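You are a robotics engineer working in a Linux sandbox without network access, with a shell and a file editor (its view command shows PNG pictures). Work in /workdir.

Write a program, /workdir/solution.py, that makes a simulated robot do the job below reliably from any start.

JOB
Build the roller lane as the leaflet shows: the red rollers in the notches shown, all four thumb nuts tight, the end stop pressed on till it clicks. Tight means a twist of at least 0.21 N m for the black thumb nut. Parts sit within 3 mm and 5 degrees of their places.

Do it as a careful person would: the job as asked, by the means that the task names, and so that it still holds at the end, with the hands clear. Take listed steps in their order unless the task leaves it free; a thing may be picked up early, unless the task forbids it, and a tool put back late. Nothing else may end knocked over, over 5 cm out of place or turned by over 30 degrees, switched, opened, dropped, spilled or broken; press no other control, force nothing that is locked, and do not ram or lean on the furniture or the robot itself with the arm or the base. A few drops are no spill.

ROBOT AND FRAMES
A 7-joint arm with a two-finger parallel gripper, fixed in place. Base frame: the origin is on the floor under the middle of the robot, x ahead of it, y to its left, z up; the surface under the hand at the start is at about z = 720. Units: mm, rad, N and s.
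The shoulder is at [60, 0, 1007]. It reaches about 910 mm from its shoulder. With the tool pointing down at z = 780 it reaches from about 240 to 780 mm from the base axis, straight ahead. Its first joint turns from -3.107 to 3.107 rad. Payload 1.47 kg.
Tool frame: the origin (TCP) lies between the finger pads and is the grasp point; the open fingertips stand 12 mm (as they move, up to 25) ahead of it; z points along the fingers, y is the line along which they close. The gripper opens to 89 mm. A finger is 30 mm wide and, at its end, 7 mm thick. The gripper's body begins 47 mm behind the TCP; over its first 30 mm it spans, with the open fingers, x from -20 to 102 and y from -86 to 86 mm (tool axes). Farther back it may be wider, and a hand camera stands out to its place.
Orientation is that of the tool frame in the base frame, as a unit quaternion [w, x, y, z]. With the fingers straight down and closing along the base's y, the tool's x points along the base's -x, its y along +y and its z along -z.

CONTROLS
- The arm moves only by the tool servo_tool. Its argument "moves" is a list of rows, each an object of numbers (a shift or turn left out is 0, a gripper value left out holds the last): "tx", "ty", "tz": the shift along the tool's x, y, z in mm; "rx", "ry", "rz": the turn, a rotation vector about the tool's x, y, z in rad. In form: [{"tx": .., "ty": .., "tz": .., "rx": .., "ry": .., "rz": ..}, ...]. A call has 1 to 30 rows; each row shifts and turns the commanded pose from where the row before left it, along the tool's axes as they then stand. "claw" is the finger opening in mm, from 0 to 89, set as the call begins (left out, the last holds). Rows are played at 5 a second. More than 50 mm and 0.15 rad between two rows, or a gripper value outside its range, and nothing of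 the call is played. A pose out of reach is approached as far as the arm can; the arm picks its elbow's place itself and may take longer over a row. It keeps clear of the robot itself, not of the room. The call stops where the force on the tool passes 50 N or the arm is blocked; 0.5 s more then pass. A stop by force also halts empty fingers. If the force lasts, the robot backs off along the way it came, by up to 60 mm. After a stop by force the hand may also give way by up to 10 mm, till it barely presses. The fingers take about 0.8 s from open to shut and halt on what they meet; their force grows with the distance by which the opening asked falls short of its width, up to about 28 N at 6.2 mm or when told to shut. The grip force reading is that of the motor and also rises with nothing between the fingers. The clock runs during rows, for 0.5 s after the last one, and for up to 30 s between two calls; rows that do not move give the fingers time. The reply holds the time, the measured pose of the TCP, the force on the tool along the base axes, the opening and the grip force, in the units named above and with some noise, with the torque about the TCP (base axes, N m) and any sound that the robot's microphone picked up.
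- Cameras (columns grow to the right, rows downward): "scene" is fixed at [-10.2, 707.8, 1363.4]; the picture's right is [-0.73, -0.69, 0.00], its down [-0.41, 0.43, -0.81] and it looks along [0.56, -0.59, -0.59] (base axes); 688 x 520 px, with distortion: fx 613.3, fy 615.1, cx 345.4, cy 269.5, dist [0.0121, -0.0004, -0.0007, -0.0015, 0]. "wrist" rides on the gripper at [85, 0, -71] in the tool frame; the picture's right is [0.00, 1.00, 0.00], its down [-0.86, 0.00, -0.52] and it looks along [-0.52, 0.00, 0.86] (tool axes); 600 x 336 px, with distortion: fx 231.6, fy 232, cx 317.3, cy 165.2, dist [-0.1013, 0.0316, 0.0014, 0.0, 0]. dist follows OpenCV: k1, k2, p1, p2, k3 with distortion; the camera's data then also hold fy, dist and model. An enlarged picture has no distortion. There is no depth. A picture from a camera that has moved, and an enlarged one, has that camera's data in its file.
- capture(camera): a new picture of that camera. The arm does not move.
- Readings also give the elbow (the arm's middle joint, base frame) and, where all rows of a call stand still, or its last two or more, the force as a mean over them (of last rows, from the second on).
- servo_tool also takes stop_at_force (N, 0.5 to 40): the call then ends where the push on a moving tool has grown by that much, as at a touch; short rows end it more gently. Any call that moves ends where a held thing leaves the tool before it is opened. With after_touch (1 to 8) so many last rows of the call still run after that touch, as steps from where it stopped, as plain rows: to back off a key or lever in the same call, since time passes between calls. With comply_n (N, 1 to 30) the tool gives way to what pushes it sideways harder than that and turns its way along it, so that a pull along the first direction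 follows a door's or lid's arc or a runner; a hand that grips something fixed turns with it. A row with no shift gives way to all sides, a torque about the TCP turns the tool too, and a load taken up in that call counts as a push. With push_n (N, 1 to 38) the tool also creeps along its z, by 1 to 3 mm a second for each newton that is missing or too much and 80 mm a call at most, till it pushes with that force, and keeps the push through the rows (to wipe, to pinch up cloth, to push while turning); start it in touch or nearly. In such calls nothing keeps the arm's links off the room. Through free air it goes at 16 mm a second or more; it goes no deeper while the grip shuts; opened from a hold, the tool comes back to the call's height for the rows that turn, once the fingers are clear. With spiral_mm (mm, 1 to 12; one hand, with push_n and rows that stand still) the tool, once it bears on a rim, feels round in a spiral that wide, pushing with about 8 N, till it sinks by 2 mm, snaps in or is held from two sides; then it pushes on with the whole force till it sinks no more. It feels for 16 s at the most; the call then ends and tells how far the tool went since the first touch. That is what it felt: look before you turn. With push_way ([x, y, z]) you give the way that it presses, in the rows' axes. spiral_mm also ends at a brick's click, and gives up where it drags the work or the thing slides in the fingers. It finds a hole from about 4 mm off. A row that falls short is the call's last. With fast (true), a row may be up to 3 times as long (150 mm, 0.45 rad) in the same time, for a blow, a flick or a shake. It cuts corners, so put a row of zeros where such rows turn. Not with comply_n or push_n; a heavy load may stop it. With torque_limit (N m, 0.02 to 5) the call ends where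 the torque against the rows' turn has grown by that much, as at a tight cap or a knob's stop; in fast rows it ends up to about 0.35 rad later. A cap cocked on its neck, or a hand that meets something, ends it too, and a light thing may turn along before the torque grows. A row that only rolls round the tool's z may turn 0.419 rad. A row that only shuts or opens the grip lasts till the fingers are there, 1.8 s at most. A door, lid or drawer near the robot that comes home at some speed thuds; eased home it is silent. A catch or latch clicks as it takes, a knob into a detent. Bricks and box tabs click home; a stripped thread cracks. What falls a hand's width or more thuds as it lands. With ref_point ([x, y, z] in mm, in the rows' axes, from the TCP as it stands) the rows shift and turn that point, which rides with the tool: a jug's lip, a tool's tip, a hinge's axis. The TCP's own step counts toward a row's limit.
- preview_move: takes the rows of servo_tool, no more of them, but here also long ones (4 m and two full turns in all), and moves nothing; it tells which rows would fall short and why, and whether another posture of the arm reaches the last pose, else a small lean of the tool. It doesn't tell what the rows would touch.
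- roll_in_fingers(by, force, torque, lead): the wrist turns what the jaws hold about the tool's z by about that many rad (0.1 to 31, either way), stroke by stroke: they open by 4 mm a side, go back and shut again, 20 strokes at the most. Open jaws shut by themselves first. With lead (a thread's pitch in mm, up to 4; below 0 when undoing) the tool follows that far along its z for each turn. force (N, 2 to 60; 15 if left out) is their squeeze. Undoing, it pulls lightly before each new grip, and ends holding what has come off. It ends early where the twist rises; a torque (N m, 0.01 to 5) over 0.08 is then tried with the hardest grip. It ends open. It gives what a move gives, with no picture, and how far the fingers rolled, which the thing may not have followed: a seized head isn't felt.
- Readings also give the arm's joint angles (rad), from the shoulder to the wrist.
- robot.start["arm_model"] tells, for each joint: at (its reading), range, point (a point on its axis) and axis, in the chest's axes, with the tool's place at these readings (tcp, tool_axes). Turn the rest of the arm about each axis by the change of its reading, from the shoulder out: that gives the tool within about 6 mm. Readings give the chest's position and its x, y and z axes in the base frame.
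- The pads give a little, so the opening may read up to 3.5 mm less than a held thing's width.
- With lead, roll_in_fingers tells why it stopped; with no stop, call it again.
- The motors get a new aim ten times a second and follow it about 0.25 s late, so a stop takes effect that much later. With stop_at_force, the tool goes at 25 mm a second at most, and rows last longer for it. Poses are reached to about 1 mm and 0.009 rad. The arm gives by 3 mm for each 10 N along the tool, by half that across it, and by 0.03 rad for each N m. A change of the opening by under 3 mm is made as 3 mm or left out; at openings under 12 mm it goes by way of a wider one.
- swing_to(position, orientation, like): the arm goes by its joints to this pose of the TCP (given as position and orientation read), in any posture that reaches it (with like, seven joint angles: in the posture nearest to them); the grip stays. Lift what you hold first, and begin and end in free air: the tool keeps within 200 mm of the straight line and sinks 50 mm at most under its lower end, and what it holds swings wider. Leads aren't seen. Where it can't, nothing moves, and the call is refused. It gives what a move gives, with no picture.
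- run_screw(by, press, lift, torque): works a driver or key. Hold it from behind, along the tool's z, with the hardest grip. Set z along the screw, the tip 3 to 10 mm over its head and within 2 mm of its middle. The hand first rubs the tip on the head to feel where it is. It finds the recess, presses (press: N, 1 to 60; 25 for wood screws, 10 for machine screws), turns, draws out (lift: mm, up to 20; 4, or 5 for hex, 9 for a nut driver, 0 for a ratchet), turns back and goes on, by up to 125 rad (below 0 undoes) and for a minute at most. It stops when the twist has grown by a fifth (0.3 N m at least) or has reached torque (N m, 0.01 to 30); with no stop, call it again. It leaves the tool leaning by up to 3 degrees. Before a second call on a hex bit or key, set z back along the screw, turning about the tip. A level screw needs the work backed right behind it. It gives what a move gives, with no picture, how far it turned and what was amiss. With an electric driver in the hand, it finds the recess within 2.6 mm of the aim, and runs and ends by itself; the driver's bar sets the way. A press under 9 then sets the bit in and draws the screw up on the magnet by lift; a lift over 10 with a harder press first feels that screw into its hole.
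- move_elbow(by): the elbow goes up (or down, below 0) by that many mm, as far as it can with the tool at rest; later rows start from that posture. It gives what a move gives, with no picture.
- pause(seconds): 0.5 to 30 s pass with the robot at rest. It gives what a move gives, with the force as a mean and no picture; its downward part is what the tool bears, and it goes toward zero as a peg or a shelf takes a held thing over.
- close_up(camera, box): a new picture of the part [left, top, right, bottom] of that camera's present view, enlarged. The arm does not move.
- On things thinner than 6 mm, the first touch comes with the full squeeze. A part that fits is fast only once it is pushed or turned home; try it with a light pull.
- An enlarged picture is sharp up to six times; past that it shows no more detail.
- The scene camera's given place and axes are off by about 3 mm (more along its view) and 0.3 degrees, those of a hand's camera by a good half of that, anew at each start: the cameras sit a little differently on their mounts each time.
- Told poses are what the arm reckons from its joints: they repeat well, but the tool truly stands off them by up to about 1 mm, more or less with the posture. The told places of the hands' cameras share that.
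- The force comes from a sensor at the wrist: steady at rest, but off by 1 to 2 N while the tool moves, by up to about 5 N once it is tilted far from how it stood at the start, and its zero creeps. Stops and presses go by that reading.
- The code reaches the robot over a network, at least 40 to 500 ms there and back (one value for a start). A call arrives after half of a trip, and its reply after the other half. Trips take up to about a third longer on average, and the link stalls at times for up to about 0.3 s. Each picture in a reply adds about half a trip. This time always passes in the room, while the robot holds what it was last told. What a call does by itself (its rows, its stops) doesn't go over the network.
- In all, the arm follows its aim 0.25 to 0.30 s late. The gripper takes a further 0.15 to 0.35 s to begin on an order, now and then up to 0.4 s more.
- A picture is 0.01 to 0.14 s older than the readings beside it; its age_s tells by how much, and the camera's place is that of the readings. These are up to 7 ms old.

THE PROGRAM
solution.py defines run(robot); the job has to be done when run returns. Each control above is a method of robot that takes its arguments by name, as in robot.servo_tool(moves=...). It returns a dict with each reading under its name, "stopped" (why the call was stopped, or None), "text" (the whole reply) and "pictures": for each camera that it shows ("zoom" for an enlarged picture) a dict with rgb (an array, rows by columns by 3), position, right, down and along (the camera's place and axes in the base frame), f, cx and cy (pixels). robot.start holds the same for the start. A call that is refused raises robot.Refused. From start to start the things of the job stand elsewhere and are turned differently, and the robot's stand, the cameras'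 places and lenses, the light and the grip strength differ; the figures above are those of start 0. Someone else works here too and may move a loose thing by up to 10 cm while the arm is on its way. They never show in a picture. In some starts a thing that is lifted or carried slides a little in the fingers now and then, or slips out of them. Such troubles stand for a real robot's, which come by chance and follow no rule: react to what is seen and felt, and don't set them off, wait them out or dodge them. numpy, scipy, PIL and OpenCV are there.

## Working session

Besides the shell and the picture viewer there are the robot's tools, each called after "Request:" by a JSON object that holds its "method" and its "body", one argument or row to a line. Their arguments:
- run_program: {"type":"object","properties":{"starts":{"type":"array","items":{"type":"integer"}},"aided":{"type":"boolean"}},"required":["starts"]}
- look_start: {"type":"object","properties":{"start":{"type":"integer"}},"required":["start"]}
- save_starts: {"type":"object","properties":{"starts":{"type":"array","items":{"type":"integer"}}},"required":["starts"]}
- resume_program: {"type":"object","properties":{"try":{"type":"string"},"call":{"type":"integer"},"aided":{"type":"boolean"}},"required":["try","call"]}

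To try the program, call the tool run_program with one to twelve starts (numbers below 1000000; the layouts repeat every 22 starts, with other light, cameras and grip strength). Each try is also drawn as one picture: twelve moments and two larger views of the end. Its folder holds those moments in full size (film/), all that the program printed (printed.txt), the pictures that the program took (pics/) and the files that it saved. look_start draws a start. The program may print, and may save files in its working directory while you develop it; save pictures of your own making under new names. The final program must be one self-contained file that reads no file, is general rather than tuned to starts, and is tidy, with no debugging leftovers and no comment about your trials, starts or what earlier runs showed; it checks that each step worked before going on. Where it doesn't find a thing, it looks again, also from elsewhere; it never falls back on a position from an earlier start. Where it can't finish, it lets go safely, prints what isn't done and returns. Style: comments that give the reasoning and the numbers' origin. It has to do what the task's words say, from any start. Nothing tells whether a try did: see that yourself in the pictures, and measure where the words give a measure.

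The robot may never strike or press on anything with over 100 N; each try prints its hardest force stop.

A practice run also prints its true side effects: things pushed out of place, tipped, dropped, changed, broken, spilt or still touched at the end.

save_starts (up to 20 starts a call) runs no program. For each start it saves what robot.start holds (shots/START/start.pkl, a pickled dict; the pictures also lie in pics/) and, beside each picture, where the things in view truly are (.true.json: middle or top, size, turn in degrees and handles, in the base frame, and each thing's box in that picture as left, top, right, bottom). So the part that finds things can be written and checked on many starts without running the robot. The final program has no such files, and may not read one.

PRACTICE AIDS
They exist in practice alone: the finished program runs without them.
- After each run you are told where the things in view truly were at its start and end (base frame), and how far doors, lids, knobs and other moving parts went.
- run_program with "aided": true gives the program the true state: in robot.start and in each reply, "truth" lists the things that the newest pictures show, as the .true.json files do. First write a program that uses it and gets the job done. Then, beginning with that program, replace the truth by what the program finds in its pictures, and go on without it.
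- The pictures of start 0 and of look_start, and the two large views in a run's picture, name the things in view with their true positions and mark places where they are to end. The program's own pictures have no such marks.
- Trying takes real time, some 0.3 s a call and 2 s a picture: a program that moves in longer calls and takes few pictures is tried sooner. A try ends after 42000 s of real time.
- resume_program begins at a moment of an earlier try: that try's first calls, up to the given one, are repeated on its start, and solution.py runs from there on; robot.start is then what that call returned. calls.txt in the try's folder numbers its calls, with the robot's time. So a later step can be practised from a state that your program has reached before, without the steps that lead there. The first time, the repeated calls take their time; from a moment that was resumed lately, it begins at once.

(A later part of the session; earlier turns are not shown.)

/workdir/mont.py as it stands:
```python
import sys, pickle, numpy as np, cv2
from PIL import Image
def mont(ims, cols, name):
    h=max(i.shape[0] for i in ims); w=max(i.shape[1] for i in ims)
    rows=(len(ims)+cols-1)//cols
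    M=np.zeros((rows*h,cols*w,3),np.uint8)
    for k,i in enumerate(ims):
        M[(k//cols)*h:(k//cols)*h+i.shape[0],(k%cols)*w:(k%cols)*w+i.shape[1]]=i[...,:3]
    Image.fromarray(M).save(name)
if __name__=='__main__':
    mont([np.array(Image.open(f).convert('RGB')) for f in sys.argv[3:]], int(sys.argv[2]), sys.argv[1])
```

Request:
{"method": "run_program", "body": {
  "starts": [44,23,46,28,48,22,49,29,51,33,54,55]
}}

```text
start 44: the program ran to its end; ended at 2122 s after 836 calls; force stops 0; side effects: none; picture: runs/038_start44/film.png
truly, at the start (base frame, mm): notched rail middle [459.0, 20.0, 740.0], turned -90.0 degrees; yellow guide middle [377.0, 20.0, 734.0], turned -90.0 degrees; notched rail middle [418.0, 20.0, 740.0], turned -90.0 degrees; yellow guide middle [300.0, -44.0, 728.0], turned -92.0 degrees; white roller middle [461.0, 360.0, 738.0], turned -90.0 degrees; red brake roller middle [513.0, -320.0, 738.0], turned -90.0 degrees; white roller middle [357.0, 360.0, 738.0], turned -90.0 degrees; white roller middle [408.0, -357.0, 738.0], turned 99.0 degrees; red brake roller middle [513.0, 360.0, 738.0], turned -90.0 degrees; white roller middle [565.0, -320.0, 738.0], turned -90.0 degrees; white roller middle [298.0, 301.0, 732.0], turned 95.0 degrees; white roller middle [461.0, -320.0, 738.0], turned -90.0 degrees; white roller middle [565.0, 360.0, 738.0], turned -90.0 degrees; white roller middle [357.0, -320.0, 738.0], turned -90.0 degrees; black thumb nut middle [672.0, 302.0, 731.0], turned -114.0 degrees; black thumb nut middle [627.0, 352.0, 734.0], turned -90.0 degrees
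truly, at the end (base frame, mm): notched rail middle [645.0, 20.0, 746.0], turned -90.0 degrees; yellow guide middle [645.0, 19.0, 768.0], turned -90.0 degrees; notched rail middle [503.0, 21.0, 746.0], turned -90.0 degrees; yellow guide middle [504.0, 20.0, 768.0], turned -90.0 degrees; white roller middle [574.0, 191.0, 751.0], turned 180.0 degrees; red brake roller middle [575.0, 40.0, 751.0], turned 0.0 degrees; white roller middle [575.0, 2.0, 751.0], turned 180.0 degrees; white roller middle [575.0, -112.0, 751.0], turned 180.0 degrees; red brake roller middle [574.0, 154.0, 751.0], turned 0.0 degrees; white roller middle [574.0, 78.0, 751.0], turned 0.0 degrees; white roller middle [574.0, -151.0, 751.0], turned 0.0 degrees; white roller middle [575.0, -36.0, 751.0], turned 0.0 degrees; white roller middle [574.0, 116.0, 751.0], turned 180.0 degrees; white roller middle [575.0, -74.0, 751.0], turned 0.0 degrees; black thumb nut middle [645.0, 225.0, 784.0], turned 135.0 degrees; black thumb nut middle [644.0, -185.0, 784.0], turned -119.0 degrees
red roller: it slipped out of the fingers
yellow guide: the hand has no room to set it down
The lane is built.
calls 836 real 4295

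start 23: the program ran to its end; ended at 3124 s after 1311 calls; force stops 0; side effects: none; picture: runs/038_start23/film.png
truly, at the start (base frame, mm): notched rail middle [409.0, -80.0, 740.0], turned -90.0 degrees; yellow guide middle [327.0, -80.0, 734.0], turned -90.0 degrees; notched rail middle [368.0, -80.0, 740.0], turned -90.0 degrees; yellow guide middle [282.0, -105.0, 734.0], turned -93.0 degrees; white roller middle [411.0, 260.0, 738.0], turned -90.0 degrees; red brake roller middle [463.0, -420.0, 738.0], turned -90.0 degrees; white roller middle [307.0, 260.0, 738.0], turned -90.0 degrees; white roller middle [359.0, -420.0, 738.0], turned -90.0 degrees; red brake roller middle [461.0, 414.0, 732.0], turned 18.0 degrees; white roller middle [585.0, -493.0, 738.0], turned -26.0 degrees; white roller middle [359.0, 260.0, 738.0], turned -90.0 degrees; white roller middle [411.0, -420.0, 738.0], turned -90.0 degrees; white roller middle [515.0, 260.0, 738.0], turned -90.0 degrees; white roller middle [307.0, -420.0, 738.0], turned -90.0 degrees; black thumb nut middle [577.0, 192.0, 734.0], turned -90.0 degrees; black thumb nut middle [577.0, 252.0, 734.0], turned -90.0 degrees
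truly, at the end (base frame, mm): notched rail middle [593.0, -81.0, 746.0], turned -90.0 degrees; yellow guide middle [593.0, -82.0, 768.0], turned -90.0 degrees; notched rail middle [452.0, -81.0, 746.0], turned -90.0 degrees; yellow guide middle [452.0, -82.0, 768.0], turned -90.0 degrees; white roller middle [523.0, -176.0, 751.0], turned -180.0 degrees; red brake roller middle [521.0, -62.0, 751.0], turned 0.0 degrees; white roller middle [522.0, 14.0, 751.0], turned -180.0 degrees; white roller middle [522.0, -101.0, 751.0], turned 0.0 degrees; red brake roller middle [522.0, 52.0, 751.0], turned 0.0 degrees; white roller middle [522.0, -252.0, 751.0], turned 0.0 degrees; white roller middle [522.0, 90.0, 751.0], turned -180.0 degrees; white roller middle [522.0, -24.0, 751.0], turned 0.0 degrees; white roller middle [523.0, -214.0, 751.0], turned -180.0 degrees; white roller middle [523.0, -138.0, 751.0], turned 0.0 degrees; black thumb nut middle [451.0, 124.0, 784.0], turned -118.0 degrees; black thumb nut middle [593.0, 124.0, 784.0], turned -160.0 degrees
notched rail: it slipped out of the fingers
notched rail: none is to be seen
notched rail: it is no longer where it was
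white roller: it slipped out of the fingers
white roller: it is not where it was seen
white roller: it slipped out of the fingers
white roller: it slipped out of the fingers
white roller: it slipped out of the fingers
white roller: the fingers met something
yellow guide: it slipped out of the fingers
yellow guide: it is no longer where it was
thumb nut: the fingers met something
thumb nut: it slipped out of the fingers
end stop: it slipped out of the fingers
end stop: it is no longer where it was
The lane is built.
calls 1311 real 5025

start 46: the program ran to its end; ended at 2131 s after 868 calls; force stops 0; side effects: none; picture: runs/038_start46/film.png
truly, at the start (base frame, mm): notched rail middle [459.0, 20.0, 740.0], turned -90.0 degrees; yellow guide middle [377.0, 20.0, 734.0], turned -90.0 degrees; notched rail middle [418.0, 20.0, 740.0], turned -90.0 degrees; yellow guide middle [337.0, 20.0, 734.0], turned -90.0 degrees; white roller middle [461.0, 360.0, 738.0], turned -90.0 degrees; red brake roller middle [513.0, -320.0, 738.0], turned -90.0 degrees; white roller middle [329.0, 432.0, 738.0], turned -83.0 degrees; white roller middle [409.0, -320.0, 738.0], turned -90.0 degrees; red brake roller middle [513.0, 360.0, 738.0], turned -90.0 degrees; white roller middle [565.0, -320.0, 738.0], turned -90.0 degrees; white roller middle [384.0, 386.0, 738.0], turned 84.0 degrees; white roller middle [461.0, -320.0, 738.0], turned -90.0 degrees; white roller middle [565.0, 360.0, 738.0], turned -90.0 degrees; white roller middle [357.0, -320.0, 738.0], turned -90.0 degrees; black thumb nut middle [610.0, 293.0, 734.0], turned -155.0 degrees; black thumb nut middle [671.0, 302.0, 731.0], turned -107.0 degrees
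truly, at the end (base frame, mm): notched rail middle [644.0, 20.0, 746.0], turned -90.0 degrees; yellow guide middle [644.0, 19.0, 768.0], turned -90.0 degrees; notched rail middle [501.0, 21.0, 746.0], turned -90.0 degrees; yellow guide middle [501.0, 21.0, 768.0], turned -90.0 degrees; white roller middle [574.0, 116.0, 751.0], turned 180.0 degrees; red brake roller middle [572.0, 40.0, 751.0], turned 0.0 degrees; white roller middle [571.0, -151.0, 751.0], turned 180.0 degrees; white roller middle [572.0, -36.0, 751.0], turned 0.0 degrees; red brake roller middle [572.0, 154.0, 751.0], turned 180.0 degrees; white roller middle [573.0, 78.0, 751.0], turned 0.0 degrees; white roller middle [572.0, -112.0, 751.0], turned 0.0 degrees; white roller middle [572.0, 2.0, 751.0], turned 0.0 degrees; white roller middle [573.0, 191.0, 751.0], turned 180.0 degrees; white roller middle [572.0, -74.0, 751.0], turned 0.0 degrees; black thumb nut middle [503.0, 226.0, 784.0], turned -180.0 degrees; black thumb nut middle [645.0, 225.0, 784.0], turned 122.0 degrees
yellow guide: it is no longer where it was
The lane is built.
calls 868 real 4724

start 28: the program ran to its end; ended at 2918 s after 1207 calls; force stops 0; side effects: none; picture: runs/038_start28/film.png
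truly, at the start (base frame, mm): notched rail middle [459.0, 20.0, 740.0], turned -90.0 degrees; yellow guide middle [377.0, 20.0, 734.0], turned -90.0 degrees; notched rail middle [418.0, 20.0, 740.0], turned -90.0 degrees; yellow guide middle [337.0, 20.0, 734.0], turned -90.0 degrees; white roller middle [461.0, 360.0, 738.0], turned -90.0 degrees; red brake roller middle [513.0, -320.0, 738.0], turned -90.0 degrees; white roller middle [329.0, 395.0, 738.0], turned -61.0 degrees; white roller middle [409.0, -320.0, 738.0], turned -90.0 degrees; red brake roller middle [504.0, 488.0, 732.0], turned -178.0 degrees; white roller middle [635.0, -385.0, 738.0], turned 34.0 degrees; white roller middle [409.0, 360.0, 738.0], turned -90.0 degrees; white roller middle [461.0, -320.0, 738.0], turned -90.0 degrees; white roller middle [565.0, 360.0, 738.0], turned -90.0 degrees; white roller middle [357.0, -320.0, 738.0], turned -90.0 degrees; black thumb nut middle [673.0, 293.0, 731.0], turned -134.0 degrees; black thumb nut middle [627.0, 352.0, 734.0], turned -90.0 degrees
truly, at the end (base frame, mm): notched rail middle [644.0, 20.0, 746.0], turned -90.0 degrees; yellow guide middle [644.0, 20.0, 768.0], turned -90.0 degrees; notched rail middle [502.0, 20.0, 746.0], turned -90.0 degrees; yellow guide middle [502.0, 20.0, 768.0], turned -90.0 degrees; white roller middle [574.0, 115.0, 751.0], turned -180.0 degrees; red brake roller middle [575.0, 39.0, 751.0], turned 0.0 degrees; white roller middle [573.0, -151.0, 751.0], turned 0.0 degrees; white roller middle [573.0, -75.0, 751.0], turned 0.0 degrees; red brake roller middle [574.0, 153.0, 751.0], turned -180.0 degrees; white roller middle [575.0, -37.0, 751.0], turned 0.0 degrees; white roller middle [574.0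, 77.0, 751.0], turned -180.0 degrees; white roller middle [573.0, -113.0, 751.0], turned 0.0 degrees; white roller middle [574.0, 191.0, 751.0], turned 0.0 degrees; white roller middle [575.0, 1.0, 751.0], turned 0.0 degrees; black thumb nut middle [644.0, -185.0, 784.0], turned -65.0 degrees; black thumb nut middle [502.0, 225.0, 784.0], turned -122.0 degrees
red roller: the fingers met something
white roller: it slipped out of the fingers
white roller: it slipped out of the fingers
white roller: it slipped out of the fingers
white roller: it slipped out of the fingers
thumb nut: it slipped out of the fingers
thumb nut: none is to be seen
thumb nut: none is to be seen
thumb nut: it slipped out of the fingers
end stop: it slipped out of the fingers
end stop: the hand has no room to set it down
The lane is built.
calls 1207 real 4954

start 48: the program ran to its end; ended at 2087 s after 809 calls; force stops 0; side effects: none; picture: runs/038_start48/film.png
truly, at the start (base frame, mm): notched rail middle [509.0, 70.0, 740.0], turned -90.0 degrees; yellow guide middle [427.0, 70.0, 734.0], turned -90.0 degrees; notched rail middle [468.0, 70.0, 740.0], turned -90.0 degrees; yellow guide middle [387.0, 70.0, 734.0], turned -90.0 degrees; white roller middle [511.0, 410.0, 738.0], turned -90.0 degrees; red brake roller middle [563.0, -270.0, 738.0], turned -90.0 degrees; white roller middle [407.0, 410.0, 738.0], turned -90.0 degrees; white roller middle [459.0, -270.0, 738.0], turned -90.0 degrees; red brake roller middle [562.0, 460.0, 738.0], turned -83.0 degrees; white roller middle [703.0, -318.0, 738.0], turned -4.0 degrees; white roller middle [459.0, 410.0, 738.0], turned -90.0 degrees; white roller middle [511.0, -270.0, 738.0], turned -90.0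 degrees; white roller middle [615.0, 410.0, 738.0], turned -90.0 degrees; white roller middle [407.0, -270.0, 738.0], turned -90.0 degrees; black thumb nut middle [697.0, 416.0, 734.0], turned 6.0 degrees; black thumb nut middle [723.0, 374.0, 728.0], turned -179.0 degrees
truly, at the end (base frame, mm): notched rail middle [695.0, 69.0, 746.0], turned -90.0 degrees; yellow guide middle [695.0, 69.0, 768.0], turned -90.0 degrees; notched rail middle [553.0, 69.0, 746.0], turned -90.0 degrees; yellow guide middle [553.0, 70.0, 768.0], turned -90.0 degrees; white roller middle [624.0, 165.0, 751.0], turned 180.0 degrees; red brake roller middle [624.0, 89.0, 751.0], turned 0.0 degrees; white roller middle [623.0, -102.0, 751.0], turned 180.0 degrees; white roller middle [623.0, -25.0, 751.0], turned 0.0 degrees; red brake roller middle [624.0, 203.0, 751.0], turned 180.0 degrees; white roller middle [623.0, -63.0, 751.0], turned 0.0 degrees; white roller middle [623.0, 127.0, 751.0], turned 180.0 degrees; white roller middle [623.0, 51.0, 751.0], turned 0.0 degrees; white roller middle [623.0, 241.0, 751.0], turned 180.0 degrees; white roller middle [624.0, 12.0, 751.0], turned 0.0 degrees; black thumb nut middle [695.0, 274.0, 784.0], turned -37.0 degrees; black thumb nut middle [694.0, -136.0, 784.0], turned 139.0 degrees
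The lane is built.
calls 809 real 4219

start 22: the program ran to its end; ended at 2841 s after 1169 calls; force stops 0; side effects: none; picture: runs/038_start22/film.png
truly, at the start (base frame, mm): notched rail middle [459.0, 20.0, 740.0], turned -90.0 degrees; yellow guide middle [377.0, 20.0, 734.0], turned -90.0 degrees; notched rail middle [418.0, 20.0, 740.0], turned -90.0 degrees; yellow guide middle [300.0, -44.0, 728.0], turned -92.0 degrees; white roller middle [461.0, 360.0, 738.0], turned -90.0 degrees; red brake roller middle [513.0, -320.0, 738.0], turned -90.0 degrees; white roller middle [357.0, 360.0, 738.0], turned -90.0 degrees; white roller middle [408.0, -357.0, 738.0], turned 99.0 degrees; red brake roller middle [513.0, 360.0, 738.0], turned -90.0 degrees; white roller middle [565.0, -320.0, 738.0], turned -90.0 degrees; white roller middle [298.0, 301.0, 732.0], turned 95.0 degrees; white roller middle [461.0, -320.0, 738.0], turned -90.0 degrees; white roller middle [565.0, 360.0, 738.0], turned -90.0 degrees; white roller middle [357.0, -320.0, 738.0], turned -90.0 degrees; black thumb nut middle [672.0, 302.0, 731.0], turned -114.0 degrees; black thumb nut middle [627.0, 352.0, 734.0], turned -90.0 degrees
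truly, at the end (base frame, mm): notched rail middle [645.0, 20.0, 746.0], turned -90.0 degrees; yellow guide middle [645.0, 20.0, 768.0], turned -90.0 degrees; notched rail middle [503.0, 20.0, 746.0], turned -90.0 degrees; yellow guide middle [503.0, 19.0, 768.0], turned -90.0 degrees; white roller middle [573.0, 192.0, 751.0], turned 180.0 degrees; red brake roller middle [575.0, 153.0, 751.0], turned 0.0 degrees; white roller middle [574.0, 1.0, 751.0], turned -180.0 degrees; white roller middle [572.0, -112.0, 751.0], turned 180.0 degrees; red brake roller middle [574.0, 40.0, 751.0], turned 180.0 degrees; white roller middle [574.0, 78.0, 751.0], turned 0.0 degrees; white roller middle [574.0, -150.0, 751.0], turned 180.0 degrees; white roller middle [574.0, -37.0, 751.0], turned 0.0 degrees; white roller middle [574.0, 115.0, 751.0], turned -180.0 degrees; white roller middle [573.0, -74.0, 751.0], turned 0.0 degrees; black thumb nut middle [645.0, 225.0, 784.0], turned -174.0 degrees; black thumb nut middle [503.0, 225.0, 784.0], turned -133.0 degrees
notched rail: it slipped out of the fingers
white roller: it slipped out of the fingers
white roller: it slipped out of the fingers
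white roller: it slipped out of the fingers
white roller: it slipped out of the fingers
white roller: it slipped out of the fingers
white roller: it is no longer where it was
yellow guide: it slipped out of the fingers
yellow guide: it slipped out of the fingers
thumb nut: it slipped out of the fingers
end stop: it slipped out of the fingers
The lane is built.
calls 1169 real 5080

start 49: the program ran to its end; ended at 1888 s after 726 calls; force stops 0; side effects: none; picture: runs/038_start49/film.png
truly, at the start (base frame, mm): notched rail middle [509.0, -130.0, 740.0], turned -90.0 degrees; yellow guide middle [427.0, -130.0, 734.0], turned -90.0 degrees; notched rail middle [468.0, -130.0, 740.0], turned -90.0 degrees; yellow guide middle [387.0, -130.0, 734.0], turned -90.0 degrees; white roller middle [511.0, 210.0, 738.0], turned -90.0 degrees; red brake roller middle [563.0, -470.0, 738.0], turned -90.0 degrees; white roller middle [352.0, 230.0, 732.0], turned 91.0 degrees; white roller middle [459.0, -470.0, 738.0], turned -90.0 degrees; red brake roller middle [563.0, 210.0, 738.0], turned -90.0 degrees; white roller middle [684.0, -520.0, 738.0], turned -158.0 degrees; white roller middle [459.0, 210.0, 738.0], turned -90.0 degrees; white roller middle [511.0, -470.0, 738.0], turned -90.0 degrees; white roller middle [615.0, 210.0, 738.0], turned -90.0 degrees; white roller middle [384.0, -504.0, 738.0], turned 93.0 degrees; black thumb nut middle [677.0, 142.0, 734.0], turned -90.0 degrees; black thumb nut middle [677.0, 202.0, 734.0], turned -90.0 degrees
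truly, at the end (base frame, mm): notched rail middle [553.0, -130.0, 746.0], turned -90.0 degrees; yellow guide middle [695.0, -130.0, 768.0], turned -90.0 degrees; notched rail middle [695.0, -130.0, 746.0], turned -90.0 degrees; yellow guide middle [553.0, -130.0, 768.0], turned -90.0 degrees; white roller middle [623.0, -35.0, 751.0], turned -180.0 degrees; red brake roller middle [624.0, -111.0, 751.0], turned 0.0 degrees; white roller middle [624.0, -302.0, 751.0], turned 0.0 degrees; white roller middle [623.0, -187.0, 751.0], turned 0.0 degrees; red brake roller middle [623.0, 3.0, 751.0], turned -180.0 degrees; white roller middle [624.0, -225.0, 751.0], turned -180.0 degrees; white roller middle [624.0, -74.0, 751.0], turned -180.0 degrees; white roller middle [624.0, -149.0, 751.0], turned 0.0 degrees; white roller middle [624.0, 40.0, 751.0], turned -180.0 degrees; white roller middle [624.0, -263.0, 751.0], turned -180.0 degrees; black thumb nut middle [694.0, 75.0, 784.0], turned -99.0 degrees; black thumb nut middle [552.0, 75.0, 784.0], turned -137.0 degrees
The lane is built.
calls 726 real 3654

start 29: the program ran to its end; ended at 3389 s after 1418 calls; force stops 0; side effects: none; picture: runs/038_start29/film.png
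truly, at the start (base frame, mm): notched rail middle [409.0, -80.0, 740.0], turned -90.0 degrees; yellow guide middle [327.0, -80.0, 734.0], turned -90.0 degrees; notched rail middle [368.0, -80.0, 740.0], turned -90.0 degrees; yellow guide middle [287.0, -80.0, 734.0], turned -90.0 degrees; white roller middle [411.0, 260.0, 738.0], turned -90.0 degrees; red brake roller middle [463.0, -420.0, 738.0], turned -90.0 degrees; white roller middle [307.0, 260.0, 738.0], turned -90.0 degrees; white roller middle [359.0, -420.0, 738.0], turned -90.0 degrees; red brake roller middle [463.0, 260.0, 738.0], turned -90.0 degrees; white roller middle [515.0, -420.0, 738.0], turned -90.0 degrees; white roller middle [359.0, 260.0, 738.0], turned -90.0 degrees; white roller middle [411.0, -420.0, 738.0], turned -90.0 degrees; white roller middle [515.0, 260.0, 738.0], turned -90.0 degrees; white roller middle [287.0, -492.0, 738.0], turned -80.0 degrees; black thumb nut middle [622.0, 187.0, 731.0], turned -26.0 degrees; black thumb nut middle [577.0, 252.0, 734.0], turned -90.0 degrees
truly, at the end (base frame, mm): notched rail middle [595.0, -81.0, 746.0], turned -90.0 degrees; yellow guide middle [595.0, -82.0, 768.0], turned -90.0 degrees; notched rail middle [453.0, -81.0, 746.0], turned -90.0 degrees; yellow guide middle [453.0, -80.0, 768.0], turned -90.0 degrees; white roller middle [524.0, -213.0, 751.0], turned 180.0 degrees; red brake roller middle [524.0, -62.0, 751.0], turned 0.0 degrees; white roller middle [525.0, 90.0, 751.0], turned -180.0 degrees; white roller middle [525.0, -100.0, 751.0], turned 0.0 degrees; red brake roller middle [525.0, 52.0, 751.0], turned 180.0 degrees; white roller middle [524.0, 15.0, 751.0], turned 0.0 degrees; white roller middle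 [523.0, -252.0, 751.0], turned 180.0 degrees; white roller middle [524.0, -23.0, 751.0], turned 0.0 degrees; white roller middle [524.0, -137.0, 751.0], turned 180.0 degrees; white roller middle [523.0, -175.0, 751.0], turned 0.0 degrees; black thumb nut middle [596.0, 124.0, 784.0], turned 25.0 degrees; black thumb nut middle [594.0, -286.0, 784.0], turned 167.0 degrees
notched rail: it slipped out of the fingers
notched rail: the hand had no room to grip it
notched rail: it had fallen over
notched rail: it had fallen over
white roller: it slipped out of the fingers
white roller: it slipped out of the fingers
white roller: it is not where it was seen
yellow guide: it slipped out of the fingers
thumb nut: it slipped out of the fingers
thumb nut: it slipped out of the fingers
thumb nut: it is not where it was seen
thumb nut: the hand had no room to grip it
thumb nut: none is to be seen
end stop: it slipped out of the fingers
The lane is built.
calls 1418 real 5912

start 51: the program ran to its end; ended at 2070 s after 734 calls; force stops 0; side effects: none; picture: runs/038_start51/film.png
truly, at the start (base frame, mm): notched rail middle [409.0, -80.0, 740.0], turned -90.0 degrees; yellow guide middle [327.0, -80.0, 734.0], turned -90.0 degrees; notched rail middle [368.0, -80.0, 740.0], turned -90.0 degrees; yellow guide middle [287.0, -80.0, 734.0], turned -90.0 degrees; white roller middle [411.0, 260.0, 738.0], turned -90.0 degrees; red brake roller middle [463.0, -420.0, 738.0], turned -90.0 degrees; white roller middle [307.0, 260.0, 738.0], turned -90.0 degrees; white roller middle [359.0, -420.0, 738.0], turned -90.0 degrees; red brake roller middle [463.0, 260.0, 738.0], turned -90.0 degrees; white roller middle [515.0, -420.0, 738.0], turned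 -90.0 degrees; white roller middle [359.0, 260.0, 738.0], turned -90.0 degrees; white roller middle [411.0, -420.0, 738.0], turned -90.0 degrees; white roller middle [515.0, 260.0, 738.0], turned -90.0 degrees; white roller middle [287.0, -492.0, 738.0], turned -80.0 degrees; black thumb nut middle [622.0, 187.0, 731.0], turned -26.0 degrees; black thumb nut middle [577.0, 252.0, 734.0], turned -90.0 degrees
truly, at the end (base frame, mm): notched rail middle [452.0, -81.0, 746.0], turned -90.0 degrees; yellow guide middle [595.0, -81.0, 768.0], turned -90.0 degrees; notched rail middle [594.0, -81.0, 746.0], turned -90.0 degrees; yellow guide middle [453.0, -80.0, 768.0], turned -90.0 degrees; white roller middle [523.0, -23.0, 751.0], turned -180.0 degrees; red brake roller middle [522.0, -61.0, 751.0], turned 0.0 degrees; white roller middle [524.0, -175.0, 751.0], turned -180.0 degrees; white roller middle [524.0, -100.0, 751.0], turned 0.0 degrees; red brake roller middle [523.0, 53.0, 751.0], turned -180.0 degrees; white roller middle [523.0, 14.0, 751.0], turned 0.0 degrees; white roller middle [523.0, -252.0, 751.0], turned -180.0 degrees; white roller middle [524.0, -137.0, 751.0], turned 0.0 degrees; white roller middle [524.0, 91.0, 751.0], turned -180.0 degrees; white roller middle [523.0, -213.0, 751.0], turned 0.0 degrees; black thumb nut middle [595.0, 124.0, 784.0], turned -132.0 degrees; black thumb nut middle [453.0, 125.0, 784.0], turned -148.0 degrees
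The lane is built.
calls 734 real 3891

start 33: the program ran to its end; ended at 4083 s after 1866 calls; force stops 0; side effects: none; picture: runs/038_start33/film.png
truly, at the start (base frame, mm): notched rail middle [509.0, -30.0, 740.0], turned -90.0 degrees; yellow guide middle [427.0, -30.0, 734.0], turned -90.0 degrees; notched rail middle [468.0, -30.0, 740.0], turned -90.0 degrees; yellow guide middle [387.0, -30.0, 734.0], turned -90.0 degrees; white roller middle [511.0, 310.0, 738.0], turned -90.0 degrees; red brake roller middle [563.0, -370.0, 738.0], turned -90.0 degrees; white roller middle [407.0, 310.0, 738.0], turned -90.0 degrees; white roller middle [459.0, -370.0, 738.0], turned -90.0 degrees; red brake roller middle [563.0, 310.0, 738.0], turned -90.0 degrees; white roller middle [615.0, -370.0, 738.0], turned -90.0 degrees; white roller middle [459.0, 310.0, 738.0], turned -90.0 degrees; white roller middle [511.0, -370.0, 738.0], turned -90.0 degrees; white roller middle [615.0, 310.0, 738.0], turned -90.0 degrees; white roller middle [407.0, -370.0, 738.0], turned -90.0 degrees; black thumb nut middle [694.0, 239.0, 734.0], turned -138.0 degrees; black thumb nut middle [665.0, 294.0, 734.0], turned -126.0 degrees
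truly, at the end (base frame, mm): notched rail middle [553.0, -31.0, 746.0], turned -90.0 degrees; yellow guide middle [553.0, -30.0, 768.0], turned 90.0 degrees; notched rail middle [695.0, -31.0, 746.0], turned -90.0 degrees; yellow guide middle [695.0, -29.0, 768.0], turned -90.0 degrees; white roller middle [623.0, 140.0, 751.0], turned 180.0 degrees; red brake roller middle [624.0, -12.0, 751.0], turned 0.0 degrees; white roller middle [625.0, -202.0, 751.0], turned 0.0 degrees; white roller middle [623.0, -88.0, 751.0], turned 0.0 degrees; red brake roller middle [623.0, 101.0, 751.0], turned -180.0 degrees; white roller middle [625.0, 26.0, 751.0], turned 0.0 degrees; white roller middle [624.0, 64.0, 751.0], turned 180.0 degrees; white roller middle [625.0, -164.0, 751.0], turned 0.0 degrees; white roller middle [625.0, -50.0, 751.0], turned 180.0 degrees; white roller middle [625.0, -127.0, 751.0], turned 0.0 degrees; black thumb nut middle [553.0, -236.0, 784.0], turned -167.0 degrees; black thumb nut middle [553.0, 174.0, 784.0], turned -146.0 degrees
notched rail: it slipped out of the fingers
notched rail: it had fallen over
notched rail: it had fallen over
notched rail: it had fallen over
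notched rail: it slipped out of the fingers
notched rail: it had fallen over
notched rail: it had fallen over
red roller: it slipped out of the fingers
white roller: it slipped out of the fingers
white roller: it slipped out of the fingers
white roller: it slipped out of the fingers
yellow guide: it slipped out of the fingers
yellow guide: none is to be seen
yellow guide: none is to be seen
yellow guide: it had fallen over
thumb nut: it is no longer where it was
thumb nut: it slipped out of the fingers
thumb nut: it slipped out of the fingers
thumb nut: it slipped out of the fingers
thumb nut: none is to be seen
thumb nut: none is to be seen
thumb nut: it slipped out of the fingers
thumb nut: none is to be seen
thumb nut: none is to be seen
thumb nut: none is to be seen
thumb nut: none is to be seen
end stop: it slipped out of the fingers
end stop: the hand has no room to set it down
The lane is built.
calls 1866 real 6149

start 54: the program ran to its end; ended at 2169 s after 822 calls; force stops 0; side effects: none; picture: runs/038_start54/film.png
truly, at the start (base frame, mm): notched rail middle [409.0, 20.0, 740.0], turned -90.0 degrees; yellow guide middle [327.0, 20.0, 734.0], turned -90.0 degrees; notched rail middle [368.0, 20.0, 740.0], turned -90.0 degrees; yellow guide middle [287.0, 20.0, 734.0], turned -90.0 degrees; white roller middle [421.0, 515.0, 732.0], turned 178.0 degrees; red brake roller middle [463.0, -320.0, 738.0], turned -90.0 degrees; white roller middle [307.0, 360.0, 738.0], turned -90.0 degrees; white roller middle [359.0, -320.0, 738.0], turned -90.0 degrees; red brake roller middle [463.0, 360.0, 738.0], turned -90.0 degrees; white roller middle [515.0, -320.0, 738.0], turned -90.0 degrees; white roller middle [359.0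, 360.0, 738.0], turned -90.0 degrees; white roller middle [411.0, -320.0, 738.0], turned -90.0 degrees; white roller middle [515.0, 360.0, 738.0], turned -90.0 degrees; white roller middle [307.0, -320.0, 738.0], turned -90.0 degrees; black thumb nut middle [621.0, 291.0, 731.0], turned 76.0 degrees; black thumb nut middle [568.0, 313.0, 734.0], turned -24.0 degrees
truly, at the end (base frame, mm): notched rail middle [594.0, 20.0, 746.0], turned -90.0 degrees; yellow guide middle [595.0, 20.0, 768.0], turned -90.0 degrees; notched rail middle [453.0, 20.0, 746.0], turned -90.0 degrees; yellow guide middle [452.0, 20.0, 768.0], turned -90.0 degrees; white roller middle [524.0, -150.0, 751.0], turned 180.0 degrees; red brake roller middle [525.0, 40.0, 751.0], turned 0.0 degrees; white roller middle [524.0, -113.0, 751.0], turned 180.0 degrees; white roller middle [524.0, -74.0, 751.0], turned 0.0 degrees; red brake roller middle [523.0, 154.0, 751.0], turned 180.0 degrees; white roller middle [525.0, 116.0, 751.0], turned 0.0 degrees; white roller middle [525.0, 77.0, 751.0], turned 180.0 degrees; white roller middle [525.0, 2.0, 751.0], turned 0.0 degrees; white roller middle [524.0, 191.0, 751.0], turned 180.0 degrees; white roller middle [525.0, -36.0, 751.0], turned 0.0 degrees; black thumb nut middle [595.0, 225.0, 784.0], turned -51.0 degrees; black thumb nut middle [453.0, 225.0, 784.0], turned -52.0 degrees
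white roller: it slipped out of the fingers
yellow guide: it slipped out of the fingers
end stop: the arm was stopped (stopped in row 21: the held thing left the tool; the commanded pose is now the measured one)
end stop: it slipped out of the fingers
The lane is built.
calls 822 real 4277

start 55: the program ran to its end; ended at 1919 s after 796 calls; force stops 0; side effects: none; picture: runs/038_start55/film.png
truly, at the start (base frame, mm): notched rail middle [509.0, -30.0, 740.0], turned -90.0 degrees; yellow guide middle [427.0, -30.0, 734.0], turned -90.0 degrees; notched rail middle [468.0, -30.0, 740.0], turned -90.0 degrees; yellow guide middle [387.0, -30.0, 734.0], turned -90.0 degrees; white roller middle [511.0, 310.0, 738.0], turned -90.0 degrees; red brake roller middle [563.0, -370.0, 738.0], turned -90.0 degrees; white roller middle [407.0, 310.0, 738.0], turned -90.0 degrees; white roller middle [459.0, -370.0, 738.0], turned -90.0 degrees; red brake roller middle [563.0, 310.0, 738.0], turned -90.0 degrees; white roller middle [615.0, -370.0, 738.0], turned -90.0 degrees; white roller middle [459.0, 310.0, 738.0], turned -90.0 degrees; white roller middle [511.0, -370.0, 738.0], turned -90.0 degrees; white roller middle [615.0, 310.0, 738.0], turned -90.0 degrees; white roller middle [407.0, -370.0, 738.0], turned -90.0 degrees; black thumb nut middle [694.0, 239.0, 734.0], turned -138.0 degrees; black thumb nut middle [665.0, 294.0, 734.0], turned -126.0 degrees
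truly, at the end (base frame, mm): notched rail middle [695.0, -30.0, 746.0], turned -90.0 degrees; yellow guide middle [695.0, -31.0, 768.0], turned 90.0 degrees; notched rail middle [553.0, -30.0, 746.0], turned -90.0 degrees; yellow guide middle [552.0, -31.0, 768.0], turned -90.0 degrees; white roller middle [624.0, -163.0, 751.0], turned -180.0 degrees; red brake roller middle [624.0, -11.0, 751.0], turned 0.0 degrees; white roller middle [623.0, 27.0, 751.0], turned -180.0 degrees; white roller middle [623.0, -125.0, 751.0], turned 0.0 degrees; red brake roller middle [624.0, 103.0, 751.0], turned -180.0 degrees; white roller middle [624.0, 65.0, 751.0], turned 0.0 degrees; white roller middle [623.0, -202.0, 751.0], turned -180.0 degrees; white roller middle [624.0, -49.0, 751.0], turned 0.0 degrees; white roller middle [622.0, 141.0, 751.0], turned -180.0 degrees; white roller middle [624.0, -87.0, 751.0], turned 0.0 degrees; black thumb nut middle [694.0, 175.0, 784.0], turned 180.0 degrees; black thumb nut middle [552.0, 175.0, 784.0], turned -164.0 degrees
The lane is built.
calls 796 real 3882
```

```bash
cd /workdir && cat ends.py && python3 ends.py 038 44 23 46 28 48 22 49 29 51 33 54 55; for s in 44 23 46 28 48 22 49 29 51 33 54 55; do echo "$s: $(grep -c 'roll_in_fingers' runs/038_start$s/trace.txt) rolls; $(grep 'roll_in_fingers' runs/038_start$s/trace.txt | grep "'by': 1.0" | sed 's/.*stopped: //' | cut -c1-70 | sort | uniq -c | tr '\n' ';') $(grep -o "'heard': '[^']*'" runs/038_start$s/trace.txt | sort | uniq -c | tr -s ' \n' ' ')"; done
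```

```text
"""python3 ends.py RUN starts... : the end views"""
import sys, numpy as np
from PIL import Image
from mont import mont
import cv2
ims=[]
for s in sys.argv[2:]:
    im=np.array(Image.open('runs/%s_start%s/film.png'%(sys.argv[1],s)).convert('RGB'))[600:,:].copy()
    cv2.putText(im,s,(3,20),0,0.7,(0,255,0),2); ims.append(im)
mont(ims,1 if len(ims)<4 else 2,'v/ends.png')
44: 15 rolls;       4 the twist at the wrist rose to the torque asked for {'mean force': [-0;  1 'heard': 'snap' 
23: 14 rolls;       1 None {'mean force': [2.59, 0.68, -1.51], 'fingers rolled': 0.977, 'str;      2 the twist at the wrist rose to the torque asked for {'mean force': [1.;      2 the twist at the wrist rose to the torque asked for {'mean force': [2.;  1 'heard': 'snap' 1 'heard': 'thud' 
46: 19 rolls;       1 None {'mean force': [-0.61, -0.58, 0.76], 'fingers rolled': 0.977, 'st;      1 None {'mean force': [-1.0, -0.43, 0.57], 'fingers rolled': 0.995, 'str;      4 the twist at the wrist rose to the torque asked for {'mean force': [-0;  1 'heard': 'snap' 
28: 16 rolls;       1 None {'mean force': [-0.38, 0.91, 0.58], 'fingers rolled': 0.995, 'str;      4 the twist at the wrist rose to the torque asked for {'mean force': [0.;  1 'heard': 'snap' 
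48: 14 rolls;       3 the twist at the wrist rose to the torque asked for {'mean force': [-0;      1 the twist at the wrist rose to the torque asked for {'mean force': [0.;  1 'heard': 'snap' 
22: 15 rolls;       4 the twist at the wrist rose to the torque asked for {'mean force': [1.;  1 'heard': 'snap' 1 'heard': 'thud' 
49: 15 rolls;       1 the twist at the wrist rose to the torque asked for {'mean force': [-0;      3 the twist at the wrist rose to the torque asked for {'mean force': [0.;  1 'heard': 'snap' 
29: 14 rolls;       2 the twist at the wrist rose to the torque asked for {'mean force': [-0;      2 the twist at the wrist rose to the torque asked for {'mean force': [-1;  1 'heard': 'snap' 
51: 14 rolls;       4 the twist at the wrist rose to the torque asked for {'mean force': [0.;  1 'heard': 'snap' 
33: 15 rolls;       2 the twist at the wrist rose to the torque asked for {'mean force': [-0;      2 the twist at the wrist rose to the torque asked for {'mean force': [0.;  1 'heard': 'snap' 2 'heard': 'thud' 
54: 14 rolls;       2 the twist at the wrist rose to the torque asked for {'mean force': [-0;      2 the twist at the wrist rose to the torque asked for {'mean force': [0.;  1 'heard': 'snap' 
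55: 14 rolls;       4 the twist at the wrist rose to the torque asked for {'mean force': [0.;  1 'heard': 'snap' 
```

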